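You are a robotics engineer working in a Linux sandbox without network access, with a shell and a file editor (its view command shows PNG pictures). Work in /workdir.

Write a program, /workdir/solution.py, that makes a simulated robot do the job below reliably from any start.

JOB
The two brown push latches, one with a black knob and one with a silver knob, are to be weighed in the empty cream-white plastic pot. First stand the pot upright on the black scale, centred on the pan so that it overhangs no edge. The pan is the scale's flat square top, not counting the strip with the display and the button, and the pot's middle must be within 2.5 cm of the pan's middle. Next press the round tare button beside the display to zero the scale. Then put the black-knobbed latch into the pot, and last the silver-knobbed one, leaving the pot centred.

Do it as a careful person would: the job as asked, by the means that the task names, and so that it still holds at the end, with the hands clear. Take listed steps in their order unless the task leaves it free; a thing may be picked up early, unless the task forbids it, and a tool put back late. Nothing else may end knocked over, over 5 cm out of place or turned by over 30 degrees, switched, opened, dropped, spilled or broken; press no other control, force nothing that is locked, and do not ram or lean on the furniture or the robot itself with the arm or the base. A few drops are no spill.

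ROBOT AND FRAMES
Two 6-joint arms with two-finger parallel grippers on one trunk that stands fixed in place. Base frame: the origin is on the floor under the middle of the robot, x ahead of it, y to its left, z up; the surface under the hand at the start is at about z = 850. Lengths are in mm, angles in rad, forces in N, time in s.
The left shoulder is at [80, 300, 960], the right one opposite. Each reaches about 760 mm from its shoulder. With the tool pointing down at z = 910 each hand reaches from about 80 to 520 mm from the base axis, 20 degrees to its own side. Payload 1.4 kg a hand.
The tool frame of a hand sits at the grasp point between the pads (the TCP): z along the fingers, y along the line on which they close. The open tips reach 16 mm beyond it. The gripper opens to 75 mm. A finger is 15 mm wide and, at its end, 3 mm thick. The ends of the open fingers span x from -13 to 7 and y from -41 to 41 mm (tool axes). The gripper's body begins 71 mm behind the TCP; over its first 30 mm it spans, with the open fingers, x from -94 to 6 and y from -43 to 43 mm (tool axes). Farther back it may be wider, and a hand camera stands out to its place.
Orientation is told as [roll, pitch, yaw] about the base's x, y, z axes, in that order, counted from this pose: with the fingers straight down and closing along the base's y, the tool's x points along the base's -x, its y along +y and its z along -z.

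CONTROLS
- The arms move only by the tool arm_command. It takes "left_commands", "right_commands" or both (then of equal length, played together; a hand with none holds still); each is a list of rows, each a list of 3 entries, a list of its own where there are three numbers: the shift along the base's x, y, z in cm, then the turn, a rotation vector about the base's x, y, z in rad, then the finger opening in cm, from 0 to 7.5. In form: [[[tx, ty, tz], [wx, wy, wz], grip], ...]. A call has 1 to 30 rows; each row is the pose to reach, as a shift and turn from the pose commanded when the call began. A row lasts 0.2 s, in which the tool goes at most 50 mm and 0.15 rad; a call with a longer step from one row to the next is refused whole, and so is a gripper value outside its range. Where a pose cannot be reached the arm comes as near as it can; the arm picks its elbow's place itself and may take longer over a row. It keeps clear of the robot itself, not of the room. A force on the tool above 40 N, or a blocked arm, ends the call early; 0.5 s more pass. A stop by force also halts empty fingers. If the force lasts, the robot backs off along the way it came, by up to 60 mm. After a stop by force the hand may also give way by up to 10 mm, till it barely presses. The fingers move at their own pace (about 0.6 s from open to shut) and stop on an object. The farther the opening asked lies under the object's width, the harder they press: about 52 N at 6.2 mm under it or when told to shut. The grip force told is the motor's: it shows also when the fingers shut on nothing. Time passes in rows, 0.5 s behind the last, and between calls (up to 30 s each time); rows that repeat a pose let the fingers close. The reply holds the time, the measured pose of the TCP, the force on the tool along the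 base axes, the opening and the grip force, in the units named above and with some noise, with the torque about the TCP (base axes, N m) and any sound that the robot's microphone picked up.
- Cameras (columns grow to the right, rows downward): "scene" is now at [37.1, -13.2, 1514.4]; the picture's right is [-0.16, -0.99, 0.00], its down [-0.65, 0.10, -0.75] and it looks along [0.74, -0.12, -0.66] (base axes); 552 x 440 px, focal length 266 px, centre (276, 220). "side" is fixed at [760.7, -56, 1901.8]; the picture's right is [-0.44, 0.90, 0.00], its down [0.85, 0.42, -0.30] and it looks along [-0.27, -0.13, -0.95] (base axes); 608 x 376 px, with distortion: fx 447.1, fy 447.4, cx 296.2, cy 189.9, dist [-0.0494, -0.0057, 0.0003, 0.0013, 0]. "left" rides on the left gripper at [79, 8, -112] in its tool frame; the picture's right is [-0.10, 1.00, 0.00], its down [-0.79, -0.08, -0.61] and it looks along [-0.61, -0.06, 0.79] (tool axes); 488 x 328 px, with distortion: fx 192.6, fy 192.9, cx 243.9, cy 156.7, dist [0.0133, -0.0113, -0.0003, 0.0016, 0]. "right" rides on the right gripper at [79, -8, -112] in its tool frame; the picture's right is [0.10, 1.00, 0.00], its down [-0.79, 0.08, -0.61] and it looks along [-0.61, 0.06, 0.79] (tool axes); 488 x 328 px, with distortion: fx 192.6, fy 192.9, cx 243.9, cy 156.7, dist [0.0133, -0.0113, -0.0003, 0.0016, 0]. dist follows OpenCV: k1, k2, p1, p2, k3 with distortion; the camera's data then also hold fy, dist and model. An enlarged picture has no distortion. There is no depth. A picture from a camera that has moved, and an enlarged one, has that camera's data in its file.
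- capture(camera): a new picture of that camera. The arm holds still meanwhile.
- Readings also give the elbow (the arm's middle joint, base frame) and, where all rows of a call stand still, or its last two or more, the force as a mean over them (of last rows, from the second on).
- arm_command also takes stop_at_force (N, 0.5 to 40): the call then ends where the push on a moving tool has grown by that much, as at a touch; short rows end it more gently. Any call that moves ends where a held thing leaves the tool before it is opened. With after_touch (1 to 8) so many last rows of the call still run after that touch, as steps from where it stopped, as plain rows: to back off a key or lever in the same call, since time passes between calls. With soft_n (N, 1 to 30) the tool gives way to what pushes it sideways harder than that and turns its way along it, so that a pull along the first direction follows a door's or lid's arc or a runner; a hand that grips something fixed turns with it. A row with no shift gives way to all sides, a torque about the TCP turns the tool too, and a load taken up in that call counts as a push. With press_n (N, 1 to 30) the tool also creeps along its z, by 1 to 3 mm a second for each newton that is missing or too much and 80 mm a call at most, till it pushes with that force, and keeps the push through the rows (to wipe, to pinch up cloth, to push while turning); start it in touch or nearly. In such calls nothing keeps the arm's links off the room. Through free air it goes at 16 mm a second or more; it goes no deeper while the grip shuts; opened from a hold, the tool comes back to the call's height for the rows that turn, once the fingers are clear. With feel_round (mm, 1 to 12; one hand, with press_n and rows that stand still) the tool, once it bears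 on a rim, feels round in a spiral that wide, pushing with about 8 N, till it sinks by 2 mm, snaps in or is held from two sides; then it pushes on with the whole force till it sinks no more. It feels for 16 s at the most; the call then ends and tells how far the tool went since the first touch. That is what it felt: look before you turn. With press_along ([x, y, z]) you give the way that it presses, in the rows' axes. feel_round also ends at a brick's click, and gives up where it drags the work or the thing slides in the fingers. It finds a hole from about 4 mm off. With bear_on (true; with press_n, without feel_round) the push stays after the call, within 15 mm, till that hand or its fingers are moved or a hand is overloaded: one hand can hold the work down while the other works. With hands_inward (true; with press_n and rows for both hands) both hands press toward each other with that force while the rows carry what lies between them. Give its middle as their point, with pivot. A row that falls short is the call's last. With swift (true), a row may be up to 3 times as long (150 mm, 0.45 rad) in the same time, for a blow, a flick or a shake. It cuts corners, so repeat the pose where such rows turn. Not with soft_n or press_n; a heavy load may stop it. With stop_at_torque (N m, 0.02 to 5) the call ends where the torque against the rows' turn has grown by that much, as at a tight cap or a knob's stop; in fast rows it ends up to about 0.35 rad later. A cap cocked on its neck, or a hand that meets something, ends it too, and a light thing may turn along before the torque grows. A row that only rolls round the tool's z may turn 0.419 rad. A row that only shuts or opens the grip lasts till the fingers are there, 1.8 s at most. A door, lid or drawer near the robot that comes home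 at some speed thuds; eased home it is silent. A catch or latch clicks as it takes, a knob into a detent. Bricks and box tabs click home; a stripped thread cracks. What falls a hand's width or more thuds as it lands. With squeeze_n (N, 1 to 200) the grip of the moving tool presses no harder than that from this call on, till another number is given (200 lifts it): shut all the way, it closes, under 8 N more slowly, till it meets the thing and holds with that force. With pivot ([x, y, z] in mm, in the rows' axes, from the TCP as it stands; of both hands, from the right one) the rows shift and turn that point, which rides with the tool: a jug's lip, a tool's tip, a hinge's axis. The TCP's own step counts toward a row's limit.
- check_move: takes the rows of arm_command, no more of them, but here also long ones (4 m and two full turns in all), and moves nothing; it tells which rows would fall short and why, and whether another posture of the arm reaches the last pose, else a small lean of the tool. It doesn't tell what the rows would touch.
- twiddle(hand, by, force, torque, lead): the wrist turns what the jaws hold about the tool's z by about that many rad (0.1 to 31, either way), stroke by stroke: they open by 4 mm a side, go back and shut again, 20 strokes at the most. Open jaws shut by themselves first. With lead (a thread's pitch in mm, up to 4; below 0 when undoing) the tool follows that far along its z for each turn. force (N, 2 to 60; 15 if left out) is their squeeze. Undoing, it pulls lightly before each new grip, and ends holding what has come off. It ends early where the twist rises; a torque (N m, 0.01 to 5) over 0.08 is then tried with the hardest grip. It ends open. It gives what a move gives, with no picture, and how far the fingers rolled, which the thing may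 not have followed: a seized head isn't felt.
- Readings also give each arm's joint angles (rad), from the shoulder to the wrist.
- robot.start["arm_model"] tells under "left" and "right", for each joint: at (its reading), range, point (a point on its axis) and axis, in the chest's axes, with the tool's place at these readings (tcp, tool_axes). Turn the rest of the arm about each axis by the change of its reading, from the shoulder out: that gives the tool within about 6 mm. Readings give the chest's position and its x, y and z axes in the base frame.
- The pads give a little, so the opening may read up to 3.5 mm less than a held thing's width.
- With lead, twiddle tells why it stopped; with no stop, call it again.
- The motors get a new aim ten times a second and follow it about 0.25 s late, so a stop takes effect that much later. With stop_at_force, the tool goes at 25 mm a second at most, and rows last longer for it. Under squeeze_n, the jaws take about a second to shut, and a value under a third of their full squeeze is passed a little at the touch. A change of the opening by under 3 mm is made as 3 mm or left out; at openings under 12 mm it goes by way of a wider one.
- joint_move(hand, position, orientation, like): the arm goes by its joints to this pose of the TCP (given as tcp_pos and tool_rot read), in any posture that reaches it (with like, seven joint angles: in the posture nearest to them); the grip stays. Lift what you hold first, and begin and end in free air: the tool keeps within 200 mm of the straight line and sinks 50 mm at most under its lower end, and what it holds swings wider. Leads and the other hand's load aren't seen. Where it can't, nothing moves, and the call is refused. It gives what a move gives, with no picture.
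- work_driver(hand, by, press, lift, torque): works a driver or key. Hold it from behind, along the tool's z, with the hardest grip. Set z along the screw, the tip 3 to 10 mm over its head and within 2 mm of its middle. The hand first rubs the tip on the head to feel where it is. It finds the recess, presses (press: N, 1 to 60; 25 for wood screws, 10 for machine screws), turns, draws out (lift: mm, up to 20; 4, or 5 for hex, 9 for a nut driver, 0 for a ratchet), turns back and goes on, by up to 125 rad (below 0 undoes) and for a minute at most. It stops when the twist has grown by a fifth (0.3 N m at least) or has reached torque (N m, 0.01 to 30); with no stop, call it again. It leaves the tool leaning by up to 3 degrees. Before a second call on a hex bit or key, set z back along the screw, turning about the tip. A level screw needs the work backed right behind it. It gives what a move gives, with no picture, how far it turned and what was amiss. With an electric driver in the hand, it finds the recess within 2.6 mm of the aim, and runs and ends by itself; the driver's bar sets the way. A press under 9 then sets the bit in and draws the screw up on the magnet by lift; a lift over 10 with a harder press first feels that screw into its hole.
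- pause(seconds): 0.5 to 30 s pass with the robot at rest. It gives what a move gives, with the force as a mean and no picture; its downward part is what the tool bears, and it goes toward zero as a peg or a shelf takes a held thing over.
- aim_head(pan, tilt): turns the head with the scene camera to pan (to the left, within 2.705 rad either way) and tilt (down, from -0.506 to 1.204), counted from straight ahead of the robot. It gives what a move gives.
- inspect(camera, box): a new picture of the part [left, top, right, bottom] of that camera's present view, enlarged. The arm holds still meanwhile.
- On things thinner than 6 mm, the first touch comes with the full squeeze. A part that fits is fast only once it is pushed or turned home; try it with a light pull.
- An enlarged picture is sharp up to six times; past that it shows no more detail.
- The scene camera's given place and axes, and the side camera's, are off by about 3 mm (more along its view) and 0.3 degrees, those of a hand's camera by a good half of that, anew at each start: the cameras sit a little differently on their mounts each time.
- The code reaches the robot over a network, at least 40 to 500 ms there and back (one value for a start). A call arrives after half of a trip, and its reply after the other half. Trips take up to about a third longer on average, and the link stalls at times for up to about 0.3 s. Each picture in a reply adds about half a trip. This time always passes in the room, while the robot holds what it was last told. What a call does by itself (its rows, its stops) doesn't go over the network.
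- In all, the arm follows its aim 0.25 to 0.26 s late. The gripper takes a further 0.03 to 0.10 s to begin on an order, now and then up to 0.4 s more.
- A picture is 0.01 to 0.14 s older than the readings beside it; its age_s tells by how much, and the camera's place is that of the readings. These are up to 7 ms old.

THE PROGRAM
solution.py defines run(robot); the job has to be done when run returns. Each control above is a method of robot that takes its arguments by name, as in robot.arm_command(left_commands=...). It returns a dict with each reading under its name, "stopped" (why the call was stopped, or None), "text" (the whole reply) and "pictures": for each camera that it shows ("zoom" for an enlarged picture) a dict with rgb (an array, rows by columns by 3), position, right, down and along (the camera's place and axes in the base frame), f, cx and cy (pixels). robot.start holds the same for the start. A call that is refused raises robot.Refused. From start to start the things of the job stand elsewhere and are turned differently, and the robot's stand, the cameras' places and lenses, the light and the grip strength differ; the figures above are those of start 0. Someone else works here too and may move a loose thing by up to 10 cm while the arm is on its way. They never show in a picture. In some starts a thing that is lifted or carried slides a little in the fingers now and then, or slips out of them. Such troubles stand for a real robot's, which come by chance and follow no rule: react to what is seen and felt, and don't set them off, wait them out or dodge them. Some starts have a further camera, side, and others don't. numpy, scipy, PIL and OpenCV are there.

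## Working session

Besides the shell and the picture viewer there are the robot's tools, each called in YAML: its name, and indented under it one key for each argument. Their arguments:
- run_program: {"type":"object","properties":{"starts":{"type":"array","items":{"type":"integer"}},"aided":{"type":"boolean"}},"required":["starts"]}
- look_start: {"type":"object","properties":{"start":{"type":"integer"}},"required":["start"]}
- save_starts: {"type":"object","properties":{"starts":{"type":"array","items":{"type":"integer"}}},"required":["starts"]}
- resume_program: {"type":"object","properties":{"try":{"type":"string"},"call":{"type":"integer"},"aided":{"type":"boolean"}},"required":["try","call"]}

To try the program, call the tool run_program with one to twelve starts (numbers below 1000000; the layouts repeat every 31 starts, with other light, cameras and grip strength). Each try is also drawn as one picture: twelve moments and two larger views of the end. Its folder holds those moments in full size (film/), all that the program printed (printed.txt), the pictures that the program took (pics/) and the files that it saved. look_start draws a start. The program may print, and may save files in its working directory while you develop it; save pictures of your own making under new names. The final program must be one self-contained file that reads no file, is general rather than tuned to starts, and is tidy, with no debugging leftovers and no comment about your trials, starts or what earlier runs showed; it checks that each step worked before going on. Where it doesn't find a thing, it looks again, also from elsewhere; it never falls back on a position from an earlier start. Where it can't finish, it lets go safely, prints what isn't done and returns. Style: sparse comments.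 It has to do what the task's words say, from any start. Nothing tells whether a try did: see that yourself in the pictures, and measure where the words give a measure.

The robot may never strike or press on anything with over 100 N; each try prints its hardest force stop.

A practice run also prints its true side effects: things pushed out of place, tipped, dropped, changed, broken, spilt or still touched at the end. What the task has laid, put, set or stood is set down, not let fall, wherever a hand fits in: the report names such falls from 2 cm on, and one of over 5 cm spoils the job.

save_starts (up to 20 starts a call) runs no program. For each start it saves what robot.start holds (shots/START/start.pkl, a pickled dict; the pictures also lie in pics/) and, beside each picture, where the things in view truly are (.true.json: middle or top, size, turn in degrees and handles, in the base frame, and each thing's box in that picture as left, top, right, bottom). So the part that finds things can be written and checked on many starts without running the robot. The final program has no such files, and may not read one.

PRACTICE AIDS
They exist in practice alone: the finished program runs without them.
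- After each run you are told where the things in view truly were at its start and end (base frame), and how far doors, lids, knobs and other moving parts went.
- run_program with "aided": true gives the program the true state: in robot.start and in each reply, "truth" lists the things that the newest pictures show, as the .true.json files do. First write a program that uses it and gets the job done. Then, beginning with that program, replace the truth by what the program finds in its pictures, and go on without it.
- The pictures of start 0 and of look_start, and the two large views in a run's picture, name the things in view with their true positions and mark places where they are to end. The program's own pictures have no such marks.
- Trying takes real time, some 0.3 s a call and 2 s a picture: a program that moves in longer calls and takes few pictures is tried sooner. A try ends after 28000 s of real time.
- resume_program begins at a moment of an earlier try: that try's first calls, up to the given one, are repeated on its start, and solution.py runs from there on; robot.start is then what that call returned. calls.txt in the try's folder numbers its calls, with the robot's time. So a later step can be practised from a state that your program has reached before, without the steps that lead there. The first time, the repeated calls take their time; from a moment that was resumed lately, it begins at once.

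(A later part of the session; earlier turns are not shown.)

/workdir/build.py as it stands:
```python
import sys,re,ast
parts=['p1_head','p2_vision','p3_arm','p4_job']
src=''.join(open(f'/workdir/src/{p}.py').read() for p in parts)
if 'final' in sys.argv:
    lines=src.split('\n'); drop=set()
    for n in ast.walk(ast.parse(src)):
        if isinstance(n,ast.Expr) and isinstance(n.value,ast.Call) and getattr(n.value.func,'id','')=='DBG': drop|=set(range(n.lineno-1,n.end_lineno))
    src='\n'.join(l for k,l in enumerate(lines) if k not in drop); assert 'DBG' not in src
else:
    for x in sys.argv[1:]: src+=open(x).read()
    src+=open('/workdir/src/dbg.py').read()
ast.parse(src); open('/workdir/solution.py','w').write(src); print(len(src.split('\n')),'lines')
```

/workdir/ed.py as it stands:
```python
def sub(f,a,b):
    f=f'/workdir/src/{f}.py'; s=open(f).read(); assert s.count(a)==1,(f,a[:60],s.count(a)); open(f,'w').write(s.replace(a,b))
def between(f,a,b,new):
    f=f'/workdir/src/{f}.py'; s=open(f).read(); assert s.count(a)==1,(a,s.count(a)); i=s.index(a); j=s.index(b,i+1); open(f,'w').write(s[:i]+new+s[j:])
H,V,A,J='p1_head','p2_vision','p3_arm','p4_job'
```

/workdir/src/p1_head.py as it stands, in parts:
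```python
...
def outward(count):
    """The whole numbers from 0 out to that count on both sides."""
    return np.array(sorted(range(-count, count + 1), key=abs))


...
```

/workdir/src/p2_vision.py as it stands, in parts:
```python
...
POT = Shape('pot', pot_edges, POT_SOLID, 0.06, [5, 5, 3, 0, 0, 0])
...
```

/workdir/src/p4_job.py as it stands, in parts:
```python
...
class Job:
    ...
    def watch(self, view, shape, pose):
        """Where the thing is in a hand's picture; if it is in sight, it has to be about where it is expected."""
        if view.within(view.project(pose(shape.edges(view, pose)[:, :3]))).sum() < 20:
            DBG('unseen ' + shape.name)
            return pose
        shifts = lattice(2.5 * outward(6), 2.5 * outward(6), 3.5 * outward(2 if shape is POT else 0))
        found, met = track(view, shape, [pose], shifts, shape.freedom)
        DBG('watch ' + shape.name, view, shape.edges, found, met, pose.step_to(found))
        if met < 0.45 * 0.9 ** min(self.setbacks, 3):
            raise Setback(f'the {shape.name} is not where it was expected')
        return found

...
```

```bash
cd /workdir && cat twatch.py twide.py
```

```text
from dev import *
import re,os
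def P(p,rv): return Pose(np.array(p.split(),float),turn(np.radians(np.array(rv.split(),float))))
if not os.path.exists('/tmp/watch.pkl'):
    C=[]
    for d in sorted(glob.glob('runs/01[01]_*')):
        r=d.split('/')[-1]; st,L=load(r)
        N=open(d+'/notes.txt').read().split('\n')
        if r[-2:] in('44','61'): continue
        V,B=replay(r); pot=None; tare=False
        for l in N:
            m=re.match(r'\d+ pot \[([^\]]*)\] rot\[([^\]]*)\]',l)
            if m: pot=P(*m.groups())
            if ' plan ' in l and 'cost' not in l: tare='tare' in l
            m=re.match(r'(\d+) watch (\w+) \[([^\]]*)\] rot\[([^\]]*)\] ([\d.]+) \[([^\]]*)\]',l)
            if not m: continue
            k=int(m.group(1)); v,h,tool=V[k]; op=[o[h+'_opening'] for n,kw,o in L[:k] if n=='arm_command'][-1]
            for finger in finger_slices(op,9):
                for piece in zip(finger,finger[1:]): v.hide(tool(np.concatenate(piece)))
            e=P(m.group(3),m.group(4)).nudged(-np.array(m.group(6).split(),float)); vd=v.__dict__|{'pose':(v.pose.p,v.pose.R)}
            C.append((r,k,m.group(2),vd,(e.p,e.R),float(m.group(5)),np.array(m.group(6).split(),float)))
            if tare: C.append((r,k,'tarepot',vd,(pot.p,pot.R),1.0,np.zeros(6)))
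    pickle.dump(C,open('/tmp/watch.pkl','wb'))
C=pickle.load(open('/tmp/watch.pkl','rb')); tiles=[]; stats={}
for r,k,kind,vd,e,met0,step0 in C:
    if kind=='scale': continue
    v=View.__new__(View); v.__dict__=dict(vd); v.pose=Pose(*vd['pose']); pose=Pose(*e); shape={'latch':LATCH,'scale':SCALE}.get(kind,POT)
    n=v.within(v.project(pose(shape.edges(v,pose)[:,:3]))).sum()
    if n<20: stats.setdefault(kind,[]).append(np.nan); continue
    found,met=track(v,shape,[pose],lattice(2.5*outward(6),2.5*outward(6),3.5*outward(2 if shape is POT else 0)),shape.freedom); s=pose.step_to(found)
    stats.setdefault(kind,[]).append(met)
    if met<.6 or (norm(s[:3]-step0[:3])>4 and kind!='tarepot') or norm(s[:3])>9:
        print(r[4:],k,kind,n,'%.2f>%.2f'%(met0,met),step0[:3],s[:3])
        im=cv2.resize(draw(v,shape.edges,found),(300,200),interpolation=cv2.INTER_AREA); cv2.putText(im,r[4:].replace('start','')+' %d %.2f'%(k,met),(2,194),0,0.5,(0,255,255),1); tiles.append(im)
for k,m in stats.items(): print(k,len(m),np.isnan(m).sum(),np.nanpercentile(m,[0,10,25,50]).round(2).tolist())
tiles=tiles[:24]; tiles+=[0*tiles[0]]*(-len(tiles)%6)
cv2.imwrite('v/a.png',np.vstack([np.hstack(tiles[k:k+6]) for k in range(0,len(tiles),6)]))
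from dev import *
import re
def P(p,rv): return Pose(np.array(p.split(),float),turn(np.radians(np.array(rv.split(),float))))
tiles=[]
for d in sorted(glob.glob('runs/0[12]*')):
    r=d.split('/')[-1]
    if r[:3] in('010','011','014','015','016'): continue
    N=open(d+'/notes.txt').read().split('\n'); V=None
    for l in N:
        m=re.match(r'(\d+) watch pot \[([^\]]*)\] rot\[([^\]]*)\] ([\d.]+) \[([^\]]*)\]',l)
        if not m or float(m.group(4))>.6: continue
        if V is None:
            V,B=replay(r); st,L=load(r)
            z=float([x for x in (re.match(r'\d+ scale \[([^\]]*)\]',l) for l in N) if x][0].group(1).split()[2])
            al=View([o for n,kw,o in L if n=='capture'][0]['pictures']['scene']).pose.R[:,2]; sh=al*(850-z)/al[2]
        k=int(m.group(1)); v,h,tool=V[k]; op=[o[h+'_opening'] for n,kw,o in L[:k] if n=='arm_command'][-1]
        fx=[x for x in N if x.startswith('%d fix'%k)][0]
        for finger in finger_slices(op,9):
            for piece in zip(finger,finger[1:]): v.hide(tool(np.concatenate(piece)))
        e=P(m.group(2),m.group(3)).nudged(-np.array(m.group(5).split(),float)).shifted(-sh*(1,1,0))
        res=[]
        for sft in (lattice(2.5*outward(6),2.5*outward(6),3.5*outward(2)),lattice(3*outward(10),3*outward(10),4*outward(4))):
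            t=time.time(); found,met=track(v,POT,[e],sft,POT.freedom); res.append('%.2f %s %.1fs'%(met,e.step_to(found)[:3].round(),time.time()-t))
        print(r[:3],r[9:],k,m.group(4),'none' in fx,*res,sep=' | ')
        im=cv2.resize(draw(v,pot_edges,found),(300,200),interpolation=cv2.INTER_AREA); cv2.putText(im,r[9:]+' %d %.2f'%(k,met),(2,194),0,0.5,(0,255,255),1); tiles.append(im)
tiles=tiles[:24]; tiles+=[0*tiles[0]]*(-len(tiles)%6)
cv2.imwrite('v/a.png',np.vstack([np.hstack(tiles[k:k+6]) for k in range(0,len(tiles),6)]))
```

```bash
cd /workdir && python - <<'E'
from ed import *
sub(J,"3.5 * outward(2 if shape is POT else 0))","4 * outward(3 if shape is POT else 0))")
E
python build.py && cp -r src src_021
```

```text
1494 lines
```

run_program:
  starts: [137,151,176,177,178,179,180,181,182,183,184,185]

```text
start 137: the program ran to its end; ended at 296 s after 174 calls; force stops 0; side effects: none; picture: runs/021_start137/film.png
truly, at the start (base frame, mm): plastic pot middle [523.0, 260.0, 900.0], turned 170.0 degrees; parts scale pan top [538.0, 62.0, 868.0], turned -90.0 degrees; parts scale tare button middle [434.0, 7.0, 869.0], slid to -0.0 (shut 0.0, open 2.0); push latch middle [470.0, -89.0, 865.0], turned 142.0 degrees; push latch middle [527.0, -179.0, 865.0], turned -112.0 degrees; parts scale middle [520.0, 62.0, 859.0], turned -90.0 degrees; charging socket middle [690.0, -88.0, 875.0], turned 0.0 degrees
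truly, at the end (base frame, mm): plastic pot middle [544.0, 68.0, 918.0], turned 149.0 degrees; parts scale pan top [538.0, 62.0, 868.0], turned -90.0 degrees; parts scale tare button middle [434.0, 7.0, 869.0], slid to -0.0 (shut 0.0, open 2.0); push latch middle [546.0, 77.0, 887.0], turned -94.0 degrees; push latch middle [554.0, 56.0, 910.0], turned -131.0 degrees; van curtain middle [530.0, 699.0, 851.0], its own corners [[367.0, 909.0, 851.0], [367.0, 505.0, 851.0], [685.0, 497.0, 851.0], [684.0, 899.0, 851.0]], 100% lying open
truly, parts that move: parts scale tare button slides from 0 (shut) to 2 (open) mm: -0 at the start, -0 to 2 on the way, -0 at the end
Setback: the pot is not where it was expected
Done: the pot is centred, the scale was zeroed and both latches are in.
calls 174 pics 85 cpu 39

start 151: the program ran to its end; ended at 245 s after 158 calls; force stops 0; side effects: none; picture: runs/021_start151/film.png
truly, at the start (base frame, mm): plastic pot middle [448.0, 317.0, 900.0], turned 134.0 degrees; parts scale pan top [588.0, 125.0, 868.0], turned -90.0 degrees; parts scale tare button middle [484.0, 70.0, 869.0], slid to -0.0 (shut 0.0, open 2.0); push latch middle [470.0, -19.0, 865.0], turned -44.0 degrees; push latch middle [603.0, -51.0, 865.0], turned -167.0 degrees; van curtain middle [580.0, 699.0, 851.0], its own corners [[417.0, 909.0, 851.0], [417.0, 505.0, 851.0], [735.0, 497.0, 851.0], [734.0, 899.0, 851.0]], 100% lying open; charging socket middle [740.0, -25.0, 875.0], turned 0.0 degrees
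truly, at the end (base frame, mm): plastic pot middle [594.0, 122.0, 918.0], turned 103.0 degrees; parts scale pan top [588.0, 125.0, 868.0], turned -90.0 degrees; parts scale tare button middle [484.0, 70.0, 869.0], slid to -0.0 (shut 0.0, open 2.0); push latch middle [592.0, 122.0, 887.0], turned -18.0 degrees; push latch middle [603.0, 110.0, 913.0], turned -163.0 degrees
truly, parts that move: parts scale tare button slides from 0 (shut) to 2 (open) mm: -0 at the start, -0 to 2 on the way, -0 at the end
Done: the pot is centred, the scale was zeroed and both latches are in.
calls 158 pics 73 cpu 34

start 176: the program ran to its end; ended at 262 s after 164 calls; force stops 0; side effects: none; picture: runs/021_start176/film.png
truly, at the start (base frame, mm): plastic pot middle [539.0, 88.0, 900.0], turned -172.0 degrees; parts scale pan top [588.0, -139.0, 868.0], turned -90.0 degrees; parts scale tare button middle [484.0, -194.0, 869.0], slid to -0.0 (shut 0.0, open 2.0); push latch middle [557.0, -303.0, 865.0], turned -173.0 degrees; push latch middle [576.0, -378.0, 865.0], turned 120.0 degrees; parts scale middle [570.0, -139.0, 859.0], turned -90.0 degrees; charging socket middle [740.0, -289.0, 875.0], turned 0.0 degrees
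truly, at the end (base frame, mm): plastic pot middle [586.0, -139.0, 918.0], turned 176.0 degrees; parts scale pan top [588.0, -139.0, 868.0], turned -90.0 degrees; parts scale tare button middle [484.0, -194.0, 869.0], slid to -0.0 (shut 0.0, open 2.0); push latch middle [591.0, -137.0, 887.0], turned -165.0 degrees; push latch middle [584.0, -157.0, 911.0], turned 180.0 degrees
truly, parts that move: parts scale tare button slides from 0 (shut) to 2 (open) mm: -0 at the start, -0 to 2 on the way, -0 at the end
Done: the pot is centred, the scale was zeroed and both latches are in.
calls 164 pics 73 cpu 32

start 177: the program ran to its end; ended at 314 s after 220 calls; force stops 0; side effects: none; picture: runs/021_start177/film.png
truly, at the start (base frame, mm): plastic pot middle [532.0, 354.0, 900.0], turned -145.0 degrees; parts scale pan top [538.0, 32.0, 868.0], turned -90.0 degrees; parts scale tare button middle [434.0, -23.0, 869.0], slid to -0.0 (shut 0.0, open 2.0); push latch middle [337.0, -172.0, 865.0], turned -23.0 degrees; push latch middle [472.0, -244.0, 865.0], turned 169.0 degrees; van curtain middle [530.0, 699.0, 851.0], its own corners [[367.0, 909.0, 851.0], [367.0, 505.0, 851.0], [685.0, 497.0, 851.0], [684.0, 899.0, 851.0]], 100% lying open; charging socket middle [690.0, -118.0, 875.0], turned 0.0 degrees; parts scale middle [520.0, 32.0, 859.0], turned -90.0 degrees
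truly, at the end (base frame, mm): plastic pot middle [539.0, 32.0, 918.0], turned -171.0 degrees; parts scale pan top [538.0, 32.0, 868.0], turned -90.0 degrees; parts scale tare button middle [434.0, -23.0, 869.0], slid to -0.0 (shut 0.0, open 2.0); push latch middle [545.0, 33.0, 887.0], turned 35.0 degrees; push latch middle [551.0, 44.0, 932.0], turned -130.0 degrees; van curtain middle [530.0, 699.0, 851.0], its own corners [[367.0, 909.0, 851.0], [367.0, 505.0, 851.0], [685.0, 497.0, 851.0], [684.0, 899.0, 851.0]], 100% lying open
truly, parts that move: parts scale tare button slides from 0 (shut) to 2 (open) mm: -0 at the start, -0 to 2 on the way, -0 at the end
Done: the pot is centred, the scale was zeroed and both latches are in.
calls 220 pics 102 cpu 49

start 178: the program ran to its end; ended at 253 s after 185 calls; force stops 0; side effects: none; picture: runs/021_start178/film.png
truly, at the start (base frame, mm): plastic pot middle [590.0, 149.0, 900.0], turned -155.0 degrees; parts scale pan top [588.0, -103.0, 868.0], turned -90.0 degrees; parts scale tare button middle [484.0, -158.0, 869.0], slid to -0.0 (shut 0.0, open 2.0); push latch middle [558.0, -230.0, 865.0], turned -27.0 degrees; push latch middle [700.0, -398.0, 865.0], turned -9.0 degrees; parts scale middle [570.0, -103.0, 859.0], turned -90.0 degrees; charging socket middle [740.0, -253.0, 875.0], turned 0.0 degrees; van curtain middle [580.0, 699.0, 851.0], its own corners [[417.0, 909.0, 851.0], [417.0, 505.0, 851.0], [735.0, 497.0, 851.0], [734.0, 899.0, 851.0]], 100% lying open
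truly, at the end (base frame, mm): plastic pot middle [595.0, -109.0, 918.0], turned -179.0 degrees; parts scale pan top [588.0, -103.0, 868.0], turned -90.0 degrees; parts scale tare button middle [484.0, -158.0, 869.0], slid to -0.0 (shut 0.0, open 2.0); push latch middle [594.0, -96.0, 887.0], turned 12.0 degrees; push latch middle [601.0, -132.0, 889.0], turned 15.0 degrees
truly, parts that move: parts scale tare button slides from 0 (shut) to 2 (open) mm: -0 at the start, -0 to 2 on the way, -0 at the end
Setback: the pot is not where it was expected
Done: the pot is centred, the scale was zeroed and both latches are in.
calls 185 pics 85 cpu 35

start 179: the program ran to its end; ended at 832 s after 439 calls; force stops 0; side effects: pushlock on the floor; pushlock was dropped, not set down; picture: runs/021_start179/film.png
truly, at the start (base frame, mm): plastic pot middle [447.0, 165.0, 900.0], turned 67.0 degrees; parts scale pan top [588.0, -102.0, 868.0], turned -90.0 degrees; parts scale tare button middle [484.0, -157.0, 869.0], slid to -0.0 (shut 0.0, open 2.0); push latch middle [504.0, -333.0, 865.0], turned -123.0 degrees; push latch middle [659.0, -435.0, 865.0], turned -170.0 degrees; parts scale middle [570.0, -102.0, 859.0], turned -90.0 degrees; charging socket middle [740.0, -252.0, 875.0], turned 0.0 degrees; van curtain middle [580.0, 699.0, 851.0], its own corners [[417.0, 909.0, 851.0], [417.0, 505.0, 851.0], [735.0, 497.0, 851.0], [734.0, 899.0, 851.0]], 100% lying open
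truly, at the end (base frame, mm): plastic pot middle [609.0, -100.0, 918.0], turned 32.0 degrees; parts scale pan top [601.0, -102.0, 868.0], turned -91.0 degrees; parts scale tare button middle [497.0, -156.0, 869.0], slid to -0.0 (shut 0.0, open 2.0); push latch middle [609.0, -91.0, 887.0], turned -150.0 degrees; push latch middle [157.0, -526.0, 15.0], turned 68.0 degrees
truly, parts that move: parts scale tare button slides from 0 (shut) to 2 (open) mm: -0 at the start, -0 to 2 on the way, -0 at the end
136 STOP stopped in row 2 (right hand): the held thing left the tool; the commanded pose is now the measured one
Setback: the right arm was stopped: stopped in row 2 (right hand): the held thing left the tool; the commanded pose is now the measured one
Setback: the silver-knobbed latch was not found
Setback: the silver-knobbed latch was not found
Setback: the silver-knobbed latch was not found
Setback: the latch is not where it was expected
Setback: the silver-knobbed latch was not found
Setback: the fingers missed the latch
Setback: the fingers missed the latch
Setback: the latch has slipped out
Setback: the fingers missed the latch
Setback: the fingers missed the latch
Not done: putting in the silver-knobbed latch
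calls 439 pics 218 cpu 238

start 180: the program ran to its end; ended at 230 s after 160 calls; force stops 0; side effects: none; picture: runs/021_start180/film.png
truly, at the start (base frame, mm): plastic pot middle [579.0, 330.0, 900.0], turned 4.0 degrees; parts scale pan top [588.0, -17.0, 868.0], turned -90.0 degrees; parts scale tare button middle [484.0, -72.0, 869.0], slid to -0.0 (shut 0.0, open 2.0); push latch middle [535.0, -167.0, 865.0], turned -89.0 degrees; push latch middle [580.0, -249.0, 865.0], turned -106.0 degrees; van curtain middle [580.0, 699.0, 851.0], its own corners [[417.0, 909.0, 851.0], [417.0, 505.0, 851.0], [735.0, 497.0, 851.0], [734.0, 899.0, 851.0]], 100% lying open; parts scale middle [570.0, -17.0, 859.0], turned -90.0 degrees; charging socket middle [740.0, -167.0, 875.0], turned 0.0 degrees
truly, at the end (base frame, mm): plastic pot middle [592.0, -19.0, 918.0], turned -42.0 degrees; parts scale pan top [588.0, -17.0, 868.0], turned -90.0 degrees; parts scale tare button middle [484.0, -72.0, 869.0], slid to -0.0 (shut 0.0, open 2.0); push latch middle [584.0, -8.0, 887.0], turned -151.0 degrees; push latch middle [591.0, -5.0, 917.0], turned 1.0 degrees
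truly, parts that move: parts scale tare button slides from 0 (shut) to 2 (open) mm: -0 at the start, -0 to 1.1 on the way, -0 at the end
Done: the pot is centred, the scale was zeroed and both latches are in.
calls 160 pics 74 cpu 35

start 181: the program ran to its end; ended at 294 s after 164 calls; force stops 0; side effects: none; picture: runs/021_start181/film.png
truly, at the start (base frame, mm): plastic pot middle [510.0, 231.0, 900.0], turned 77.0 degrees; parts scale pan top [588.0, -95.0, 868.0], turned -90.0 degrees; parts scale tare button middle [484.0, -150.0, 869.0], slid to -0.0 (shut 0.0, open 2.0); push latch middle [470.0, -263.0, 865.0], turned 43.0 degrees; push latch middle [726.0, -345.0, 865.0], turned -116.0 degrees; parts scale middle [570.0, -95.0, 859.0], turned -90.0 degrees; charging socket middle [740.0, -245.0, 875.0], turned 0.0 degrees
truly, at the end (base frame, mm): plastic pot middle [599.0, -94.0, 918.0], turned 57.0 degrees; parts scale pan top [588.0, -95.0, 868.0], turned -90.0 degrees; parts scale tare button middle [484.0, -150.0, 869.0], slid to -0.0 (shut 0.0, open 2.0); push latch middle [594.0, -86.0, 887.0], turned 0.0 degrees; push latch middle [614.0, -97.0, 905.0], turned -121.0 degrees
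truly, parts that move: parts scale tare button slides from 0 (shut) to 2 (open) mm: -0 at the start, -0 to 2 on the way, -0 at the end
Done: the pot is centred, the scale was zeroed and both latches are in.
calls 164 pics 74 cpu 35

start 182: the program ran to its end; ended at 424 s after 286 calls; force stops 1, the hardest at 40 N; side effects: none; picture: runs/021_start182/film.png
truly, at the start (base frame, mm): plastic pot middle [448.0, 317.0, 900.0], turned 134.0 degrees; parts scale pan top [588.0, 125.0, 868.0], turned -90.0 degrees; parts scale tare button middle [484.0, 70.0, 869.0], slid to -0.0 (shut 0.0, open 2.0); push latch middle [470.0, -19.0, 865.0], turned -44.0 degrees; push latch middle [603.0, -51.0, 865.0], turned -167.0 degrees; van curtain middle [580.0, 699.0, 851.0], its own corners [[417.0, 909.0, 851.0], [417.0, 505.0, 851.0], [735.0, 497.0, 851.0], [734.0, 899.0, 851.0]], 100% lying open; charging socket middle [740.0, -25.0, 875.0], turned 0.0 degrees
truly, at the end (base frame, mm): plastic pot middle [591.0, 124.0, 918.0], turned 106.0 degrees; parts scale pan top [588.0, 125.0, 868.0], turned -90.0 degrees; parts scale tare button middle [484.0, 70.0, 869.0], slid to -0.0 (shut 0.0, open 2.0); push latch middle [582.0, 119.0, 887.0], turned 29.0 degrees; push latch middle [598.0, 139.0, 909.0], turned 161.0 degrees
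truly, parts that move: parts scale tare button slides from 0 (shut) to 2 (open) mm: -0 at the start, -0 to 2 on the way, -0 at the end
Setback: the pot is not where it was expected
110 STOP stops so far: 1, the hardest at 40 N | stopped in row 1 (left hand): the force on the tool passed its limit at 40 N (the readings are from after the stop); the commanded pose is now the measured one
While clearing the hands: the left arm was stopped: stopped in row 1 (left hand): the force on the tool passed its limit at 40 N (the readings are from after the stop); the commanded pose is now the measured one
Done: the pot is centred, the scale was zeroed and both latches are in.
calls 286 pics 129 cpu 62

start 183: the program ran to its end; ended at 251 s after 165 calls; force stops 0; side effects: none; picture: runs/021_start183/film.png
truly, at the start (base frame, mm): plastic pot middle [576.0, 195.0, 900.0], turned -50.0 degrees; parts scale pan top [687.0, -50.0, 868.0], turned -90.0 degrees; parts scale tare button middle [583.0, -105.0, 869.0], slid to -0.0 (shut 0.0, open 2.0); push latch middle [512.0, -248.0, 865.0], turned -72.0 degrees; push latch middle [687.0, -337.0, 865.0], turned -127.0 degrees; parts scale middle [669.0, -50.0, 859.0], turned -90.0 degrees; van curtain middle [580.0, 699.0, 851.0], its own corners [[417.0, 909.0, 851.0], [417.0, 505.0, 851.0], [735.0, 497.0, 851.0], [734.0, 899.0, 851.0]], 100% lying open
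truly, at the end (base frame, mm): plastic pot middle [689.0, -47.0, 918.0], turned -72.0 degrees; parts scale pan top [687.0, -50.0, 868.0], turned -90.0 degrees; parts scale tare button middle [583.0, -105.0, 869.0], slid to -0.0 (shut 0.0, open 2.0); push latch middle [678.0, -53.0, 888.0], turned 87.0 degrees; push latch middle [711.0, -46.0, 905.0], turned -97.0 degrees
truly, parts that move: parts scale tare button slides from 0 (shut) to 2 (open) mm: -0 at the start, -0 to 2 on the way, -0 at the end
Done: the pot is centred, the scale was zeroed and both latches are in.
calls 165 pics 73 cpu 39

start 184: the program ran to its end; ended at 418 s after 244 calls; force stops 0; side effects: none; picture: runs/021_start184/film.png
truly, at the start (base frame, mm): plastic pot middle [502.0, 271.0, 900.0], turned -89.0 degrees; parts scale pan top [688.0, 45.0, 868.0], turned -90.0 degrees; parts scale tare button middle [584.0, -10.0, 869.0], slid to -0.0 (shut 0.0, open 2.0); push latch middle [521.0, -85.0, 865.0], turned -39.0 degrees; push latch middle [666.0, -280.0, 865.0], turned 15.0 degrees; lining carpet piece middle [752.0, -532.0, 851.0], its own corners [[630.0, -407.0, 854.0], [625.0, -645.0, 851.0], [866.0, -652.0, 852.0], [871.0, -413.0, 851.0]], 100% lying open; parts scale middle [670.0, 45.0, 859.0], turned -90.0 degrees
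truly, at the end (base frame, mm): plastic pot middle [688.0, 46.0, 918.0], turned -97.0 degrees; parts scale pan top [688.0, 45.0, 868.0], turned -90.0 degrees; parts scale tare button middle [584.0, -10.0, 869.0], slid to -0.0 (shut 0.0, open 2.0); push latch middle [676.0, 38.0, 888.0], turned 122.0 degrees; push latch middle [704.0, 60.0, 906.0], turned -61.0 degrees; arch pattern middle [0.0, -746.0, 1373.0], turned 180.0 degrees
truly, parts that move: parts scale tare button slides from 0 (shut) to 2 (open) mm: -0 at the start, -0 to 2 on the way, -0 at the end
151 STOP stops so far: 1 | stopped in row 4 (right hand): the arm was blocked; the commanded pose is now the measured one
Setback: the right arm was stopped: stopped in row 4 (right hand): the arm was blocked; the commanded pose is now the measured one
158 STOP stops so far: 2 | stopped in row 8 (right hand): the arm was blocked; the commanded pose is now the measured one
While putting down: the right arm was stopped: stopped in row 8 (right hand): the arm was blocked; the commanded pose is now the measured one
Done: the pot is centred, the scale was zeroed and both latches are in.
calls 244 pics 106 cpu 53

start 185: the program ran to its end; ended at 382 s after 273 calls; force stops 0; side effects: none; picture: runs/021_start185/film.png
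truly, at the start (base frame, mm): plastic pot middle [556.0, 259.0, 900.0], turned -78.0 degrees; parts scale pan top [688.0, -38.0, 868.0], turned -90.0 degrees; parts scale tare button middle [584.0, -93.0, 869.0], slid to -0.0 (shut 0.0, open 2.0); push latch middle [485.0, -187.0, 865.0], turned -96.0 degrees; push latch middle [663.0, -326.0, 865.0], turned 12.0 degrees; parts scale middle [670.0, -38.0, 859.0], turned -90.0 degrees; van curtain middle [680.0, 599.0, 851.0], its own corners [[517.0, 809.0, 851.0], [517.0, 405.0, 851.0], [835.0, 397.0, 851.0], [834.0, 799.0, 851.0]], 100% lying open
truly, at the end (base frame, mm): plastic pot middle [690.0, -38.0, 918.0], turned -103.0 degrees; parts scale pan top [688.0, -38.0, 868.0], turned -90.0 degrees; parts scale tare button middle [584.0, -93.0, 869.0], slid to -0.0 (shut 0.0, open 2.0); push latch middle [682.0, -45.0, 888.0], turned 17.0 degrees; push latch middle [699.0, -29.0, 910.0], turned 22.0 degrees
truly, parts that move: parts scale tare button slides from 0 (shut) to 2 (open) mm: -0 at the start, -0 to 2 on the way, -0 at the end
Done: the pot is centred, the scale was zeroed and both latches are in.
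calls 273 pics 118 cpu 54
```

```bash
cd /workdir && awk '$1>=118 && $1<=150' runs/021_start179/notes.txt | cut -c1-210
```

```text
121 scale [ 565.9 -108.4  850. ] rot[ 0. -0. -0.] 0.77
122 pot [ 594.  -106.3  868. ] rot[0. 0. 0.] 0.90
123 display arr 0.91
124 latch [ 653.1 -443.7  857.5] rot[  -0.   -0. -169.] 0.75 0.98
124 state 10.34 [10.1  2.3] changed True tared True ['silver']
124 plan cost 5.11
124 latch plan silver right [ 653.  -442.2  883.5] pitch 47 head -0 ydir 90/0 risk 4.77 47.00 25.00
   125 t167 r n14 d[287.5 161.8 -14.2] g47 -> [485.6, -397.6, 1061.4] op 47.1 gf 0 F[-11.   2.  -8.] 
126 fix [ 481.3 -399.9 1055. ] pitch 18 head -14 ydir 76/-0 [-0.  -2.3  1.4] [ 0.7 -0.1  0.3] sd [1.4 1.6 2. ]
   127 t172 r n16 d[ 168.4  -43.3 -107.8] g47 -> [651.4, -443.2, 957.6] op 47.1 gf 0 F[2. 1. 1.] 
128 fix [ 648.5 -445.3  942.4] pitch 46 head -0 ydir 90/-0 [1.5 2.3 1.9] [ 0.4  0.1 -0. ] sd [0.6 0.9 0.6]
128 watch latch [ 651.9 -443.3  858.6] rot[  -0.   -0. -170.] 0.88 [-1.2   0.41  1.09  0.    0.   -0.02]
   129 t173 r n3 d[  2.6   3.5 -17. ] g47 -> [652.6, -441.6, 923.1] op 47.1 gf 0 F[ 7. -2.  0.] 
130 fix [ 651.  -442.2  908.8] pitch 46 head -1 ydir 89/0 [-0.3 -2.1 -0.3] [ 0.   0.  -0.2] sd [0.4 0.7 0.3]
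130 watch latch [ 652.6 -442.5  858.5] rot[   0.   -0. -170.] 0.90 [ 0.7   0.72 -0.14  0.   -0.    0.  ]
   131 t176 r n5 d[  0.8   3.4 -23.8] g47 -> [655.0, -438.4, 913.8] op 47.1 gf 0 F[-5.  0. -0.] 
   132 t177 r n3 d[-1.3 -2.3 -9.4] g47 -> [653.0, -438.4, 905.3] op 47.1 gf 0 F[-0.  0.  2.] 
   133 t178 r n2 d[ 1.6 -1.8 -5.2] g47 -> [655.2, -440.9, 905.8] op 47.1 gf 0 F[ 4. -1.  2.] 
   134 t179 r n3 d[-1.8  6.  -8.7] g47 -> [654.9, -437.5, 898.7] op 47.1 gf 0 F[-3.  1.  2.] 
135 fix [ 652.5 -439.5  883.3] pitch 47 head -1 ydir 89/0 [ 0.8 -1.1  2.3] [-0.1 -0.1 -0.2] sd [0.5 0.6 0.3]
135 watch latch [ 652.3 -442.6  858.4] rot[   0.   -0. -170.] 0.86 [-0.29 -0.08 -0.09  0.   -0.   -0.  ]
135 at grip [-1.3  0.9  0. ]
   136 t181 r n3 d[0. 0. 0.] g0 -> [654.2, -437.7, 896.1] op 24.9 gf 33 F[ 0. -0. -0.] stopped in row 2 (right hand): the held thing left the tool; the commanded pose is now the measured one
136 setback the right arm was stopped: stopped in row 2 (right hand): the held thing left the tool; the commanded pose is now the measured one
   137 t184 r n12 d[  4.1  -2.3 128.9] g0 -> [659.1, -439.4, 1023.0] op 24.9 gf 33 F[ 4. -1.  1.] 
   138 t189 r n21 d[-466.6 -124.    49.2] g0 -> [194.1, -565.5, 1072.8] op 24.9 gf 33 F[ 2. -2.  2.] 
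144 scale [ 565.8 -108.4  850. ] rot[ 0. -0. -0.] 0.76
145 pot [ 594.  -106.3  868. ] rot[0. 0. 0.] 0.91
146 display arr 0.02
147 latch [459.7 -58.6 875.5] rot[ -0.   0. -70.] 0.11 0.79
148 latch [ 458.9 -155.3  875.5] rot[-0. -0. 71.] 0.09 0.01
149 latch [ 629.3 -624.1  857.5] rot[   0.    0. -153.] 0.00 -0.01
150 latch [ 724.7 -262.7  857.5] rot[ -0.  -0. 176.] 0.03 0.05
```

View /workdir/runs/021_start179/film.png

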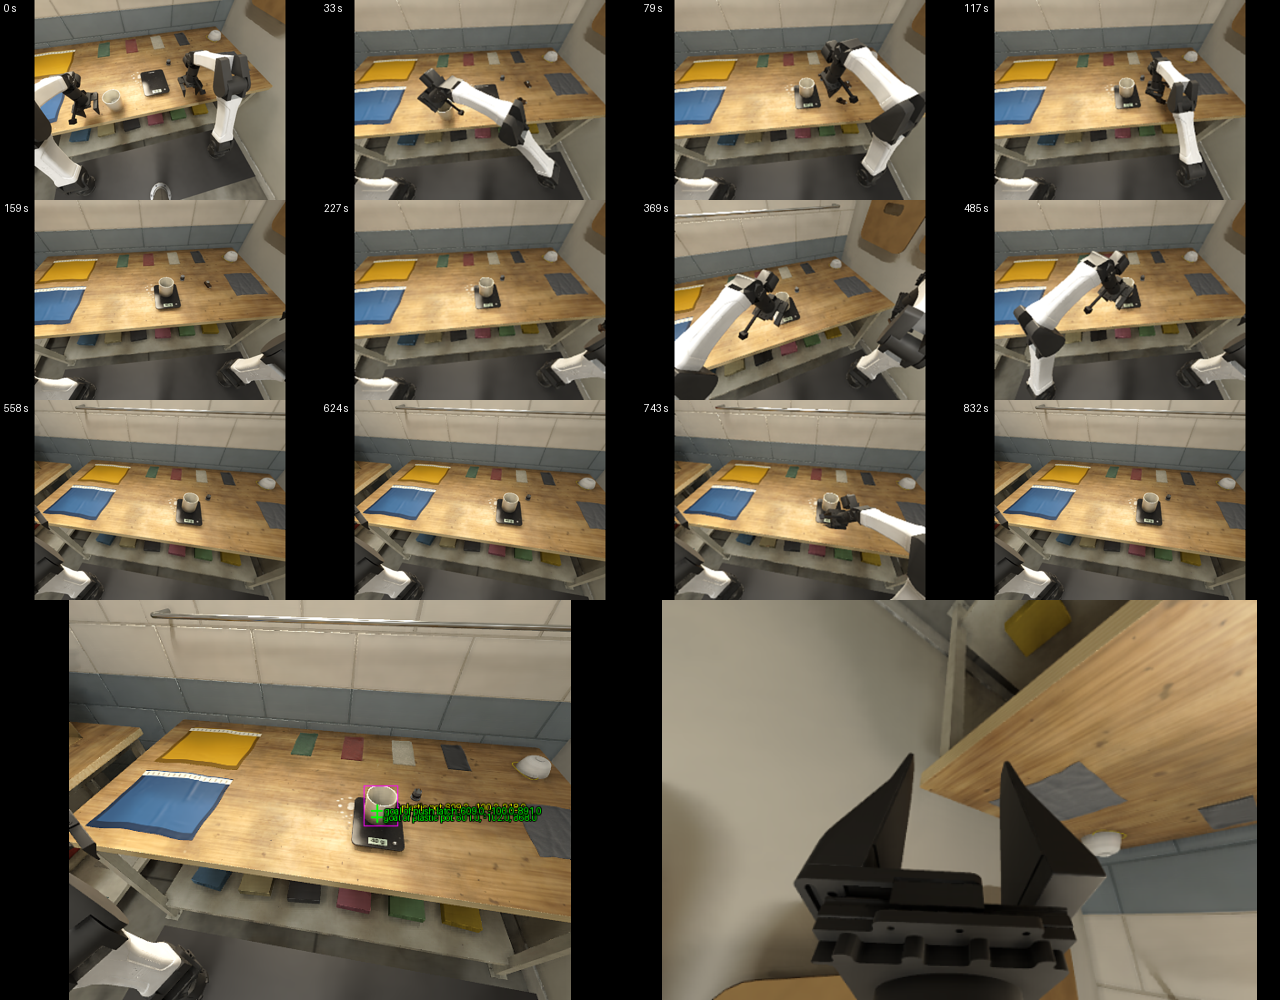

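```bash
cd /workdir && awk '$1>150' runs/021_start179/notes.txt | grep -E " latch |setback|at grip|watch|held" | awk '!/^[0-9]+ latch \[/ || $(NF-1)>0.4' | cut -c1-170; echo; awk '$1>=92 && $1<=122' runs/021_start182/notes.txt | cut -c1-200
```

```text
156 latch [530.2  -7.  867.9] pitch 43 head 99 ydir 109/43 0.45 nan
164 setback the silver-knobbed latch was not found
188 setback the silver-knobbed latch was not found
203 latch [417.6  90.9 873. ] pitch 51 head -5 ydir 89/-5 0.44 0.06
213 setback the silver-knobbed latch was not found
228 latch [424.7  94.1 867. ] rot[72. 32. 27.] 0.45 0.19
230 latch [496.8  53.7 867.9] pitch 44 head 104 ydir 120/43 0.49 nan
231 latch plan silver right [510.5  57.4 876.6] pitch 38 head 44 ydir 114/14 risk 4.50 54.80 32.80
235 watch latch [496.3  55.1 868. ] pitch 44 head 104 ydir 119/43 0.01 [-0.5   1.41  0.14 -0.    0.   -0.01]
235 setback the latch is not where it was expected
264 setback the silver-knobbed latch was not found
278 latch [446.  -77.7 867.9] pitch 68 head 180 ydir 12/-68 0.59 1.25
279 latch plan silver right [434.5 -84.5 878.9] pitch 22 head 13 ydir -0/22 risk 2.08 55 33.00
284 watch latch [447.9 -89.9 867.8] pitch 68 head 178 ydir 10/-68 0.55 [  1.95 -12.14  -0.12   0.    -0.    -0.03]
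286 watch latch [446.5 -88.  870.9] pitch 68 head 180 ydir 11/-68 0.61 [-1.45  1.84  3.14 -0.   -0.    0.02]
290 watch latch [449.3 -92.8 861.8] pitch 68 head -179 ydir 12/-68 0.50 [ 2.79 -4.83 -9.13 -0.   -0.    0.01]
293 at grip [-0.5  1.2 -1.2]
295 setback the fingers missed the latch
311 latch [457.8 -65.6 867.9] pitch 66 head 178 ydir -12/-66 0.55 1.13
312 latch plan silver right [445.2 -73.5 880.4] pitch 28 head 31 ydir -2/24 risk 2.24 55 33.00
317 watch latch [464.2 -66.4 861.9] pitch 66 head 179 ydir -11/-66 0.71 [ 6.45 -0.82 -5.98 -0.   -0.    0.03]
319 watch latch [462.9 -64.  862.1] pitch 66 head 179 ydir -11/-66 0.65 [-1.32  2.42  0.23 -0.    0.   -0.01]
324 watch latch [460.4 -62.7 863.6] pitch 66 head 178 ydir -12/-66 0.57 [-2.49  1.25  1.47 -0.   -0.   -0.01]
326 at grip [ 1.2  1.7 -0.2]
328 setback the fingers missed the latch
345 latch [447.6 -65.3 885.9] pitch 68 head 179 ydir -2/-68 0.60 1.07
346 latch plan silver right [444.6 -47.4 891.4] pitch 22 head -15 ydir 179/-22 risk 0.50 37.00 15.00
350 watch latch [466.5 -68.2 849.6] pitch 68 head 179 ydir -1/-68 0.64 [ 18.87  -2.92 -36.28  -0.     0.     0.01]
352 watch latch [464.5 -75.8 856. ] pitch 68 head -180 ydir 0/-68 0.58 [-1.92 -7.64  6.41  0.    0.    0.02]
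359 watch latch [464.6 -75.  856. ] pitch 68 head 179 ydir -1/-68 0.58 [ 0.08  0.82 -0.05 -0.   -0.   -0.02]
364 at grip [-0.9 -5.  -5.1]
368 setback the latch has slipped out
387 latch [460.  -63.8 867.9] pitch 66 head 178 ydir -6/-66 0.50 1.15
388 latch plan silver right [447.6 -73.2 880.5] pitch 34 head 46 ydir -2/24 risk 2.36 55 33.00
393 watch latch [463.3 -75.2 867.5] pitch 66 head 178 ydir -5/-66 0.70 [  3.31 -11.46  -0.35  -0.    -0.     0.01]
395 watch latch [460.4 -73.7 871.1] pitch 66 head 178 ydir -6/-66 0.62 [-2.83  1.52  3.55  0.   -0.   -0.01]
399 watch latch [455.5 -73.7 875.9] pitch 66 head 178 ydir -6/-66 0.56 [-4.96 -0.03  4.85  0.   -0.   -0.  ]
402 at grip [-2.6  0.4  4.5]
404 setback the fingers missed the latch
420 latch [460.3 -63.6 867.9] pitch 66 head 177 ydir -7/-66 0.54 1.13
421 latch plan silver right [447.9 -73.  880.4] pitch 34 head 46 ydir -3/24 risk 2.33 55 33.00
426 watch latch [464.  -64.4 866.2] pitch 66 head 177 ydir -7/-66 0.73 [ 3.75 -0.71 -1.68  0.    0.    0.  ]
428 watch latch [465.2 -62.6 862.5] pitch 66 head 178 ydir -7/-66 0.56 [ 1.16  1.79 -3.72 -0.   -0.    0.  ]
433 watch latch [459.7 -74.2 867.7] pitch 66 head 179 ydir -5/-66 0.47 [ -5.45 -11.64   5.22   0.     0.     0.02]
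435 at grip [-1.4 -1.6  1.4]
437 setback the fingers missed the latch

   92 t135 l n3 d[ 5.9 -0.6 10.7] g55 -> [422.6, -10.0, 866.2] op 54.8 gf 0 F[ 1. -2. -1.] 
   93 t136 l n2 d[ 1.8 -0.9 -0. ] g55 -> [426.3, -12.0, 866.3] op 54.8 gf 0 F[ 3. -2.  1.] 
94 fix [426.9 -22.6 867.9] pitch 16 head -37 ydir 52/0 [-0.7 -0.6 -0.9] [ 0.1  0.1 -0.1] sd [0.2 0.3 0.3]
94 watch latch [411.8 -11.4 858. ] rot[ -0.  -0. -38.] 0.96 [ 0.17 -0.15 -0.2  -0.   -0.    0.  ]
   95 t138 l n2 d[-1.4  2.7 -7.3] g55 -> [425.8, -10.7, 867.5] op 54.8 gf 0 F[-4.  4.  0.] 
95 at grip [ 0.4 -0.2  2.9]
   96 t140 l n3 d[0. 0. 0.] g0 -> [426.0, -10.7, 867.5] op 33.2 gf 35 F[-3.  3. -1.] 
   97 t141 l n4 d[ 1.3 -1.2 35.9] g0 -> [427.0, -11.2, 891.8] op 33.2 gf 35 F[-2.  1. -2.] 
98 fix [426.5 -22.1 892.2] pitch 15 head -39 ydir 52/-0 [-1.1 -1.8  0.1] [ 0.1 -0.1 -0.2] sd [0.2 0.4 0.4]
98 held latch [412.7 -11.5 881.8] rot[ -0.  -0. -38.] 0.97 [ 0.39  0.68  0.86 -0.   -0.01 -0.  ]
98 plan cost 11.00
98 release plan [11.5 -3.9 82.2] pitch 45 head -19 ydir 71/0
   99 t144 l n6 d[-5.6  5.8 67.7] g0 -> [421.6, -4.8, 968.3] op 33.2 gf 35 F[-3.  2. -1.] 
   100 t148 l n16 d[176.  126.2  79.7] g0 -> [595.4, 118.7, 1034.5] op 33.4 gf 31 F[ 5. -1.  1.] 
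101 fix [ 593.6  112.8 1039.9] pitch 44 head -19 ydir 71/-0 [-0.5  0.2 -0.4] [-0.1  0.2 -0.3] sd [1.6 1.5 1.3]
101 held latch [ 589.5  113.2 1019.3] rot[-13. -31. -18.] 0.62 [-3.03 -1.91  6.35  0.11 -0.07 -0.07]
101 watch pot [590.9 120.  864.8] rot[-0. -0.  0.] 0.09 [-0.26 -0.34 -3.19  0.    0.    0.  ]
101 setback the pot is not where it was expected
   102 t150 l n3 d[0. 0. 0.] g0 -> [595.4, 118.8, 1034.6] op 33.4 gf 31 F[ 5. -2.  0.] 
   103 t152 l n6 d[-59.3 -43.7 -32.4] g0 -> [542.2, 76.4, 1007.5] op 33.4 gf 32 F[12. -5.  4.] 
   104 t155 l n7 d[-58.  -46.  -42.4] g0 -> [481.4, 31.6, 972.1] op 33.4 gf 31 F[ 5. -2.  2.] 
   105 t157 l n6 d[-56.2 -43.8 -30.4] g0 -> [426.8, -11.1, 943.5] op 33.4 gf 31 F[ 2. -0.  0.] 
   106 t158 l n3 d[  0.1   1.1 -38.3] g0 -> [427.8, -11.0, 918.2] op 33.2 gf 30 F[ 4. -3.  7.] 
   107 t160 l n6 d[ -4.5  -0.3 -38.8] g0 -> [435.4, -18.7, 912.5] op 33.0 gf 34 F[-5.  6. 12.] 
   108 t162 l n6 d[ -9.7   7.9 -30.9] g0 -> [436.7, -21.2, 868.4] op 33.2 gf 35 F[ 1. -1. 10.] 
   109 t163 l n4 d[-9.3 13.1 11.4] g0 -> [427.0, -10.9, 869.0] op 33.2 gf 34 F[ 5. -5.  8.] 
   110 t165 l n3 d[0. 0. 0.] g53 -> [421.9, -9.2, 866.4] op 53.2 gf 0 F[ 1. -1. -0.] stops so far: 1, the hardest at 40 N | stopped in row 1 (left hand): the force on the tool passed its limit at 40 N
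   111 t168 l n12 d[  0.3   2.  128.5] g53 -> [423.1, -6.7, 1000.5] op 53.2 gf 0 F[ 2. -2.  2.] stops so far: 1, the hardest at 40 N
   112 t174 l n27 d[-217.8  563.8   61.1] g53 -> [203.2, 556.8, 1054.8] op 53.2 gf 0 F[2. 3. 2.] stops so far: 1, the hardest at 40 N
118 scale [571.4 121.8 850. ] rot[-0. -0. -0.] 0.62
119 scale [571.4 121.8 850. ] rot[-0. -0. -0.] 0.64
120 pot [614.2 168.9 868. ] rot[-0. -0. -0.] 1.00
121 display arr 0.52
122 latch [605.6 -55.  857.5] rot[   0.    0. -167.] 0.78 1.06
```

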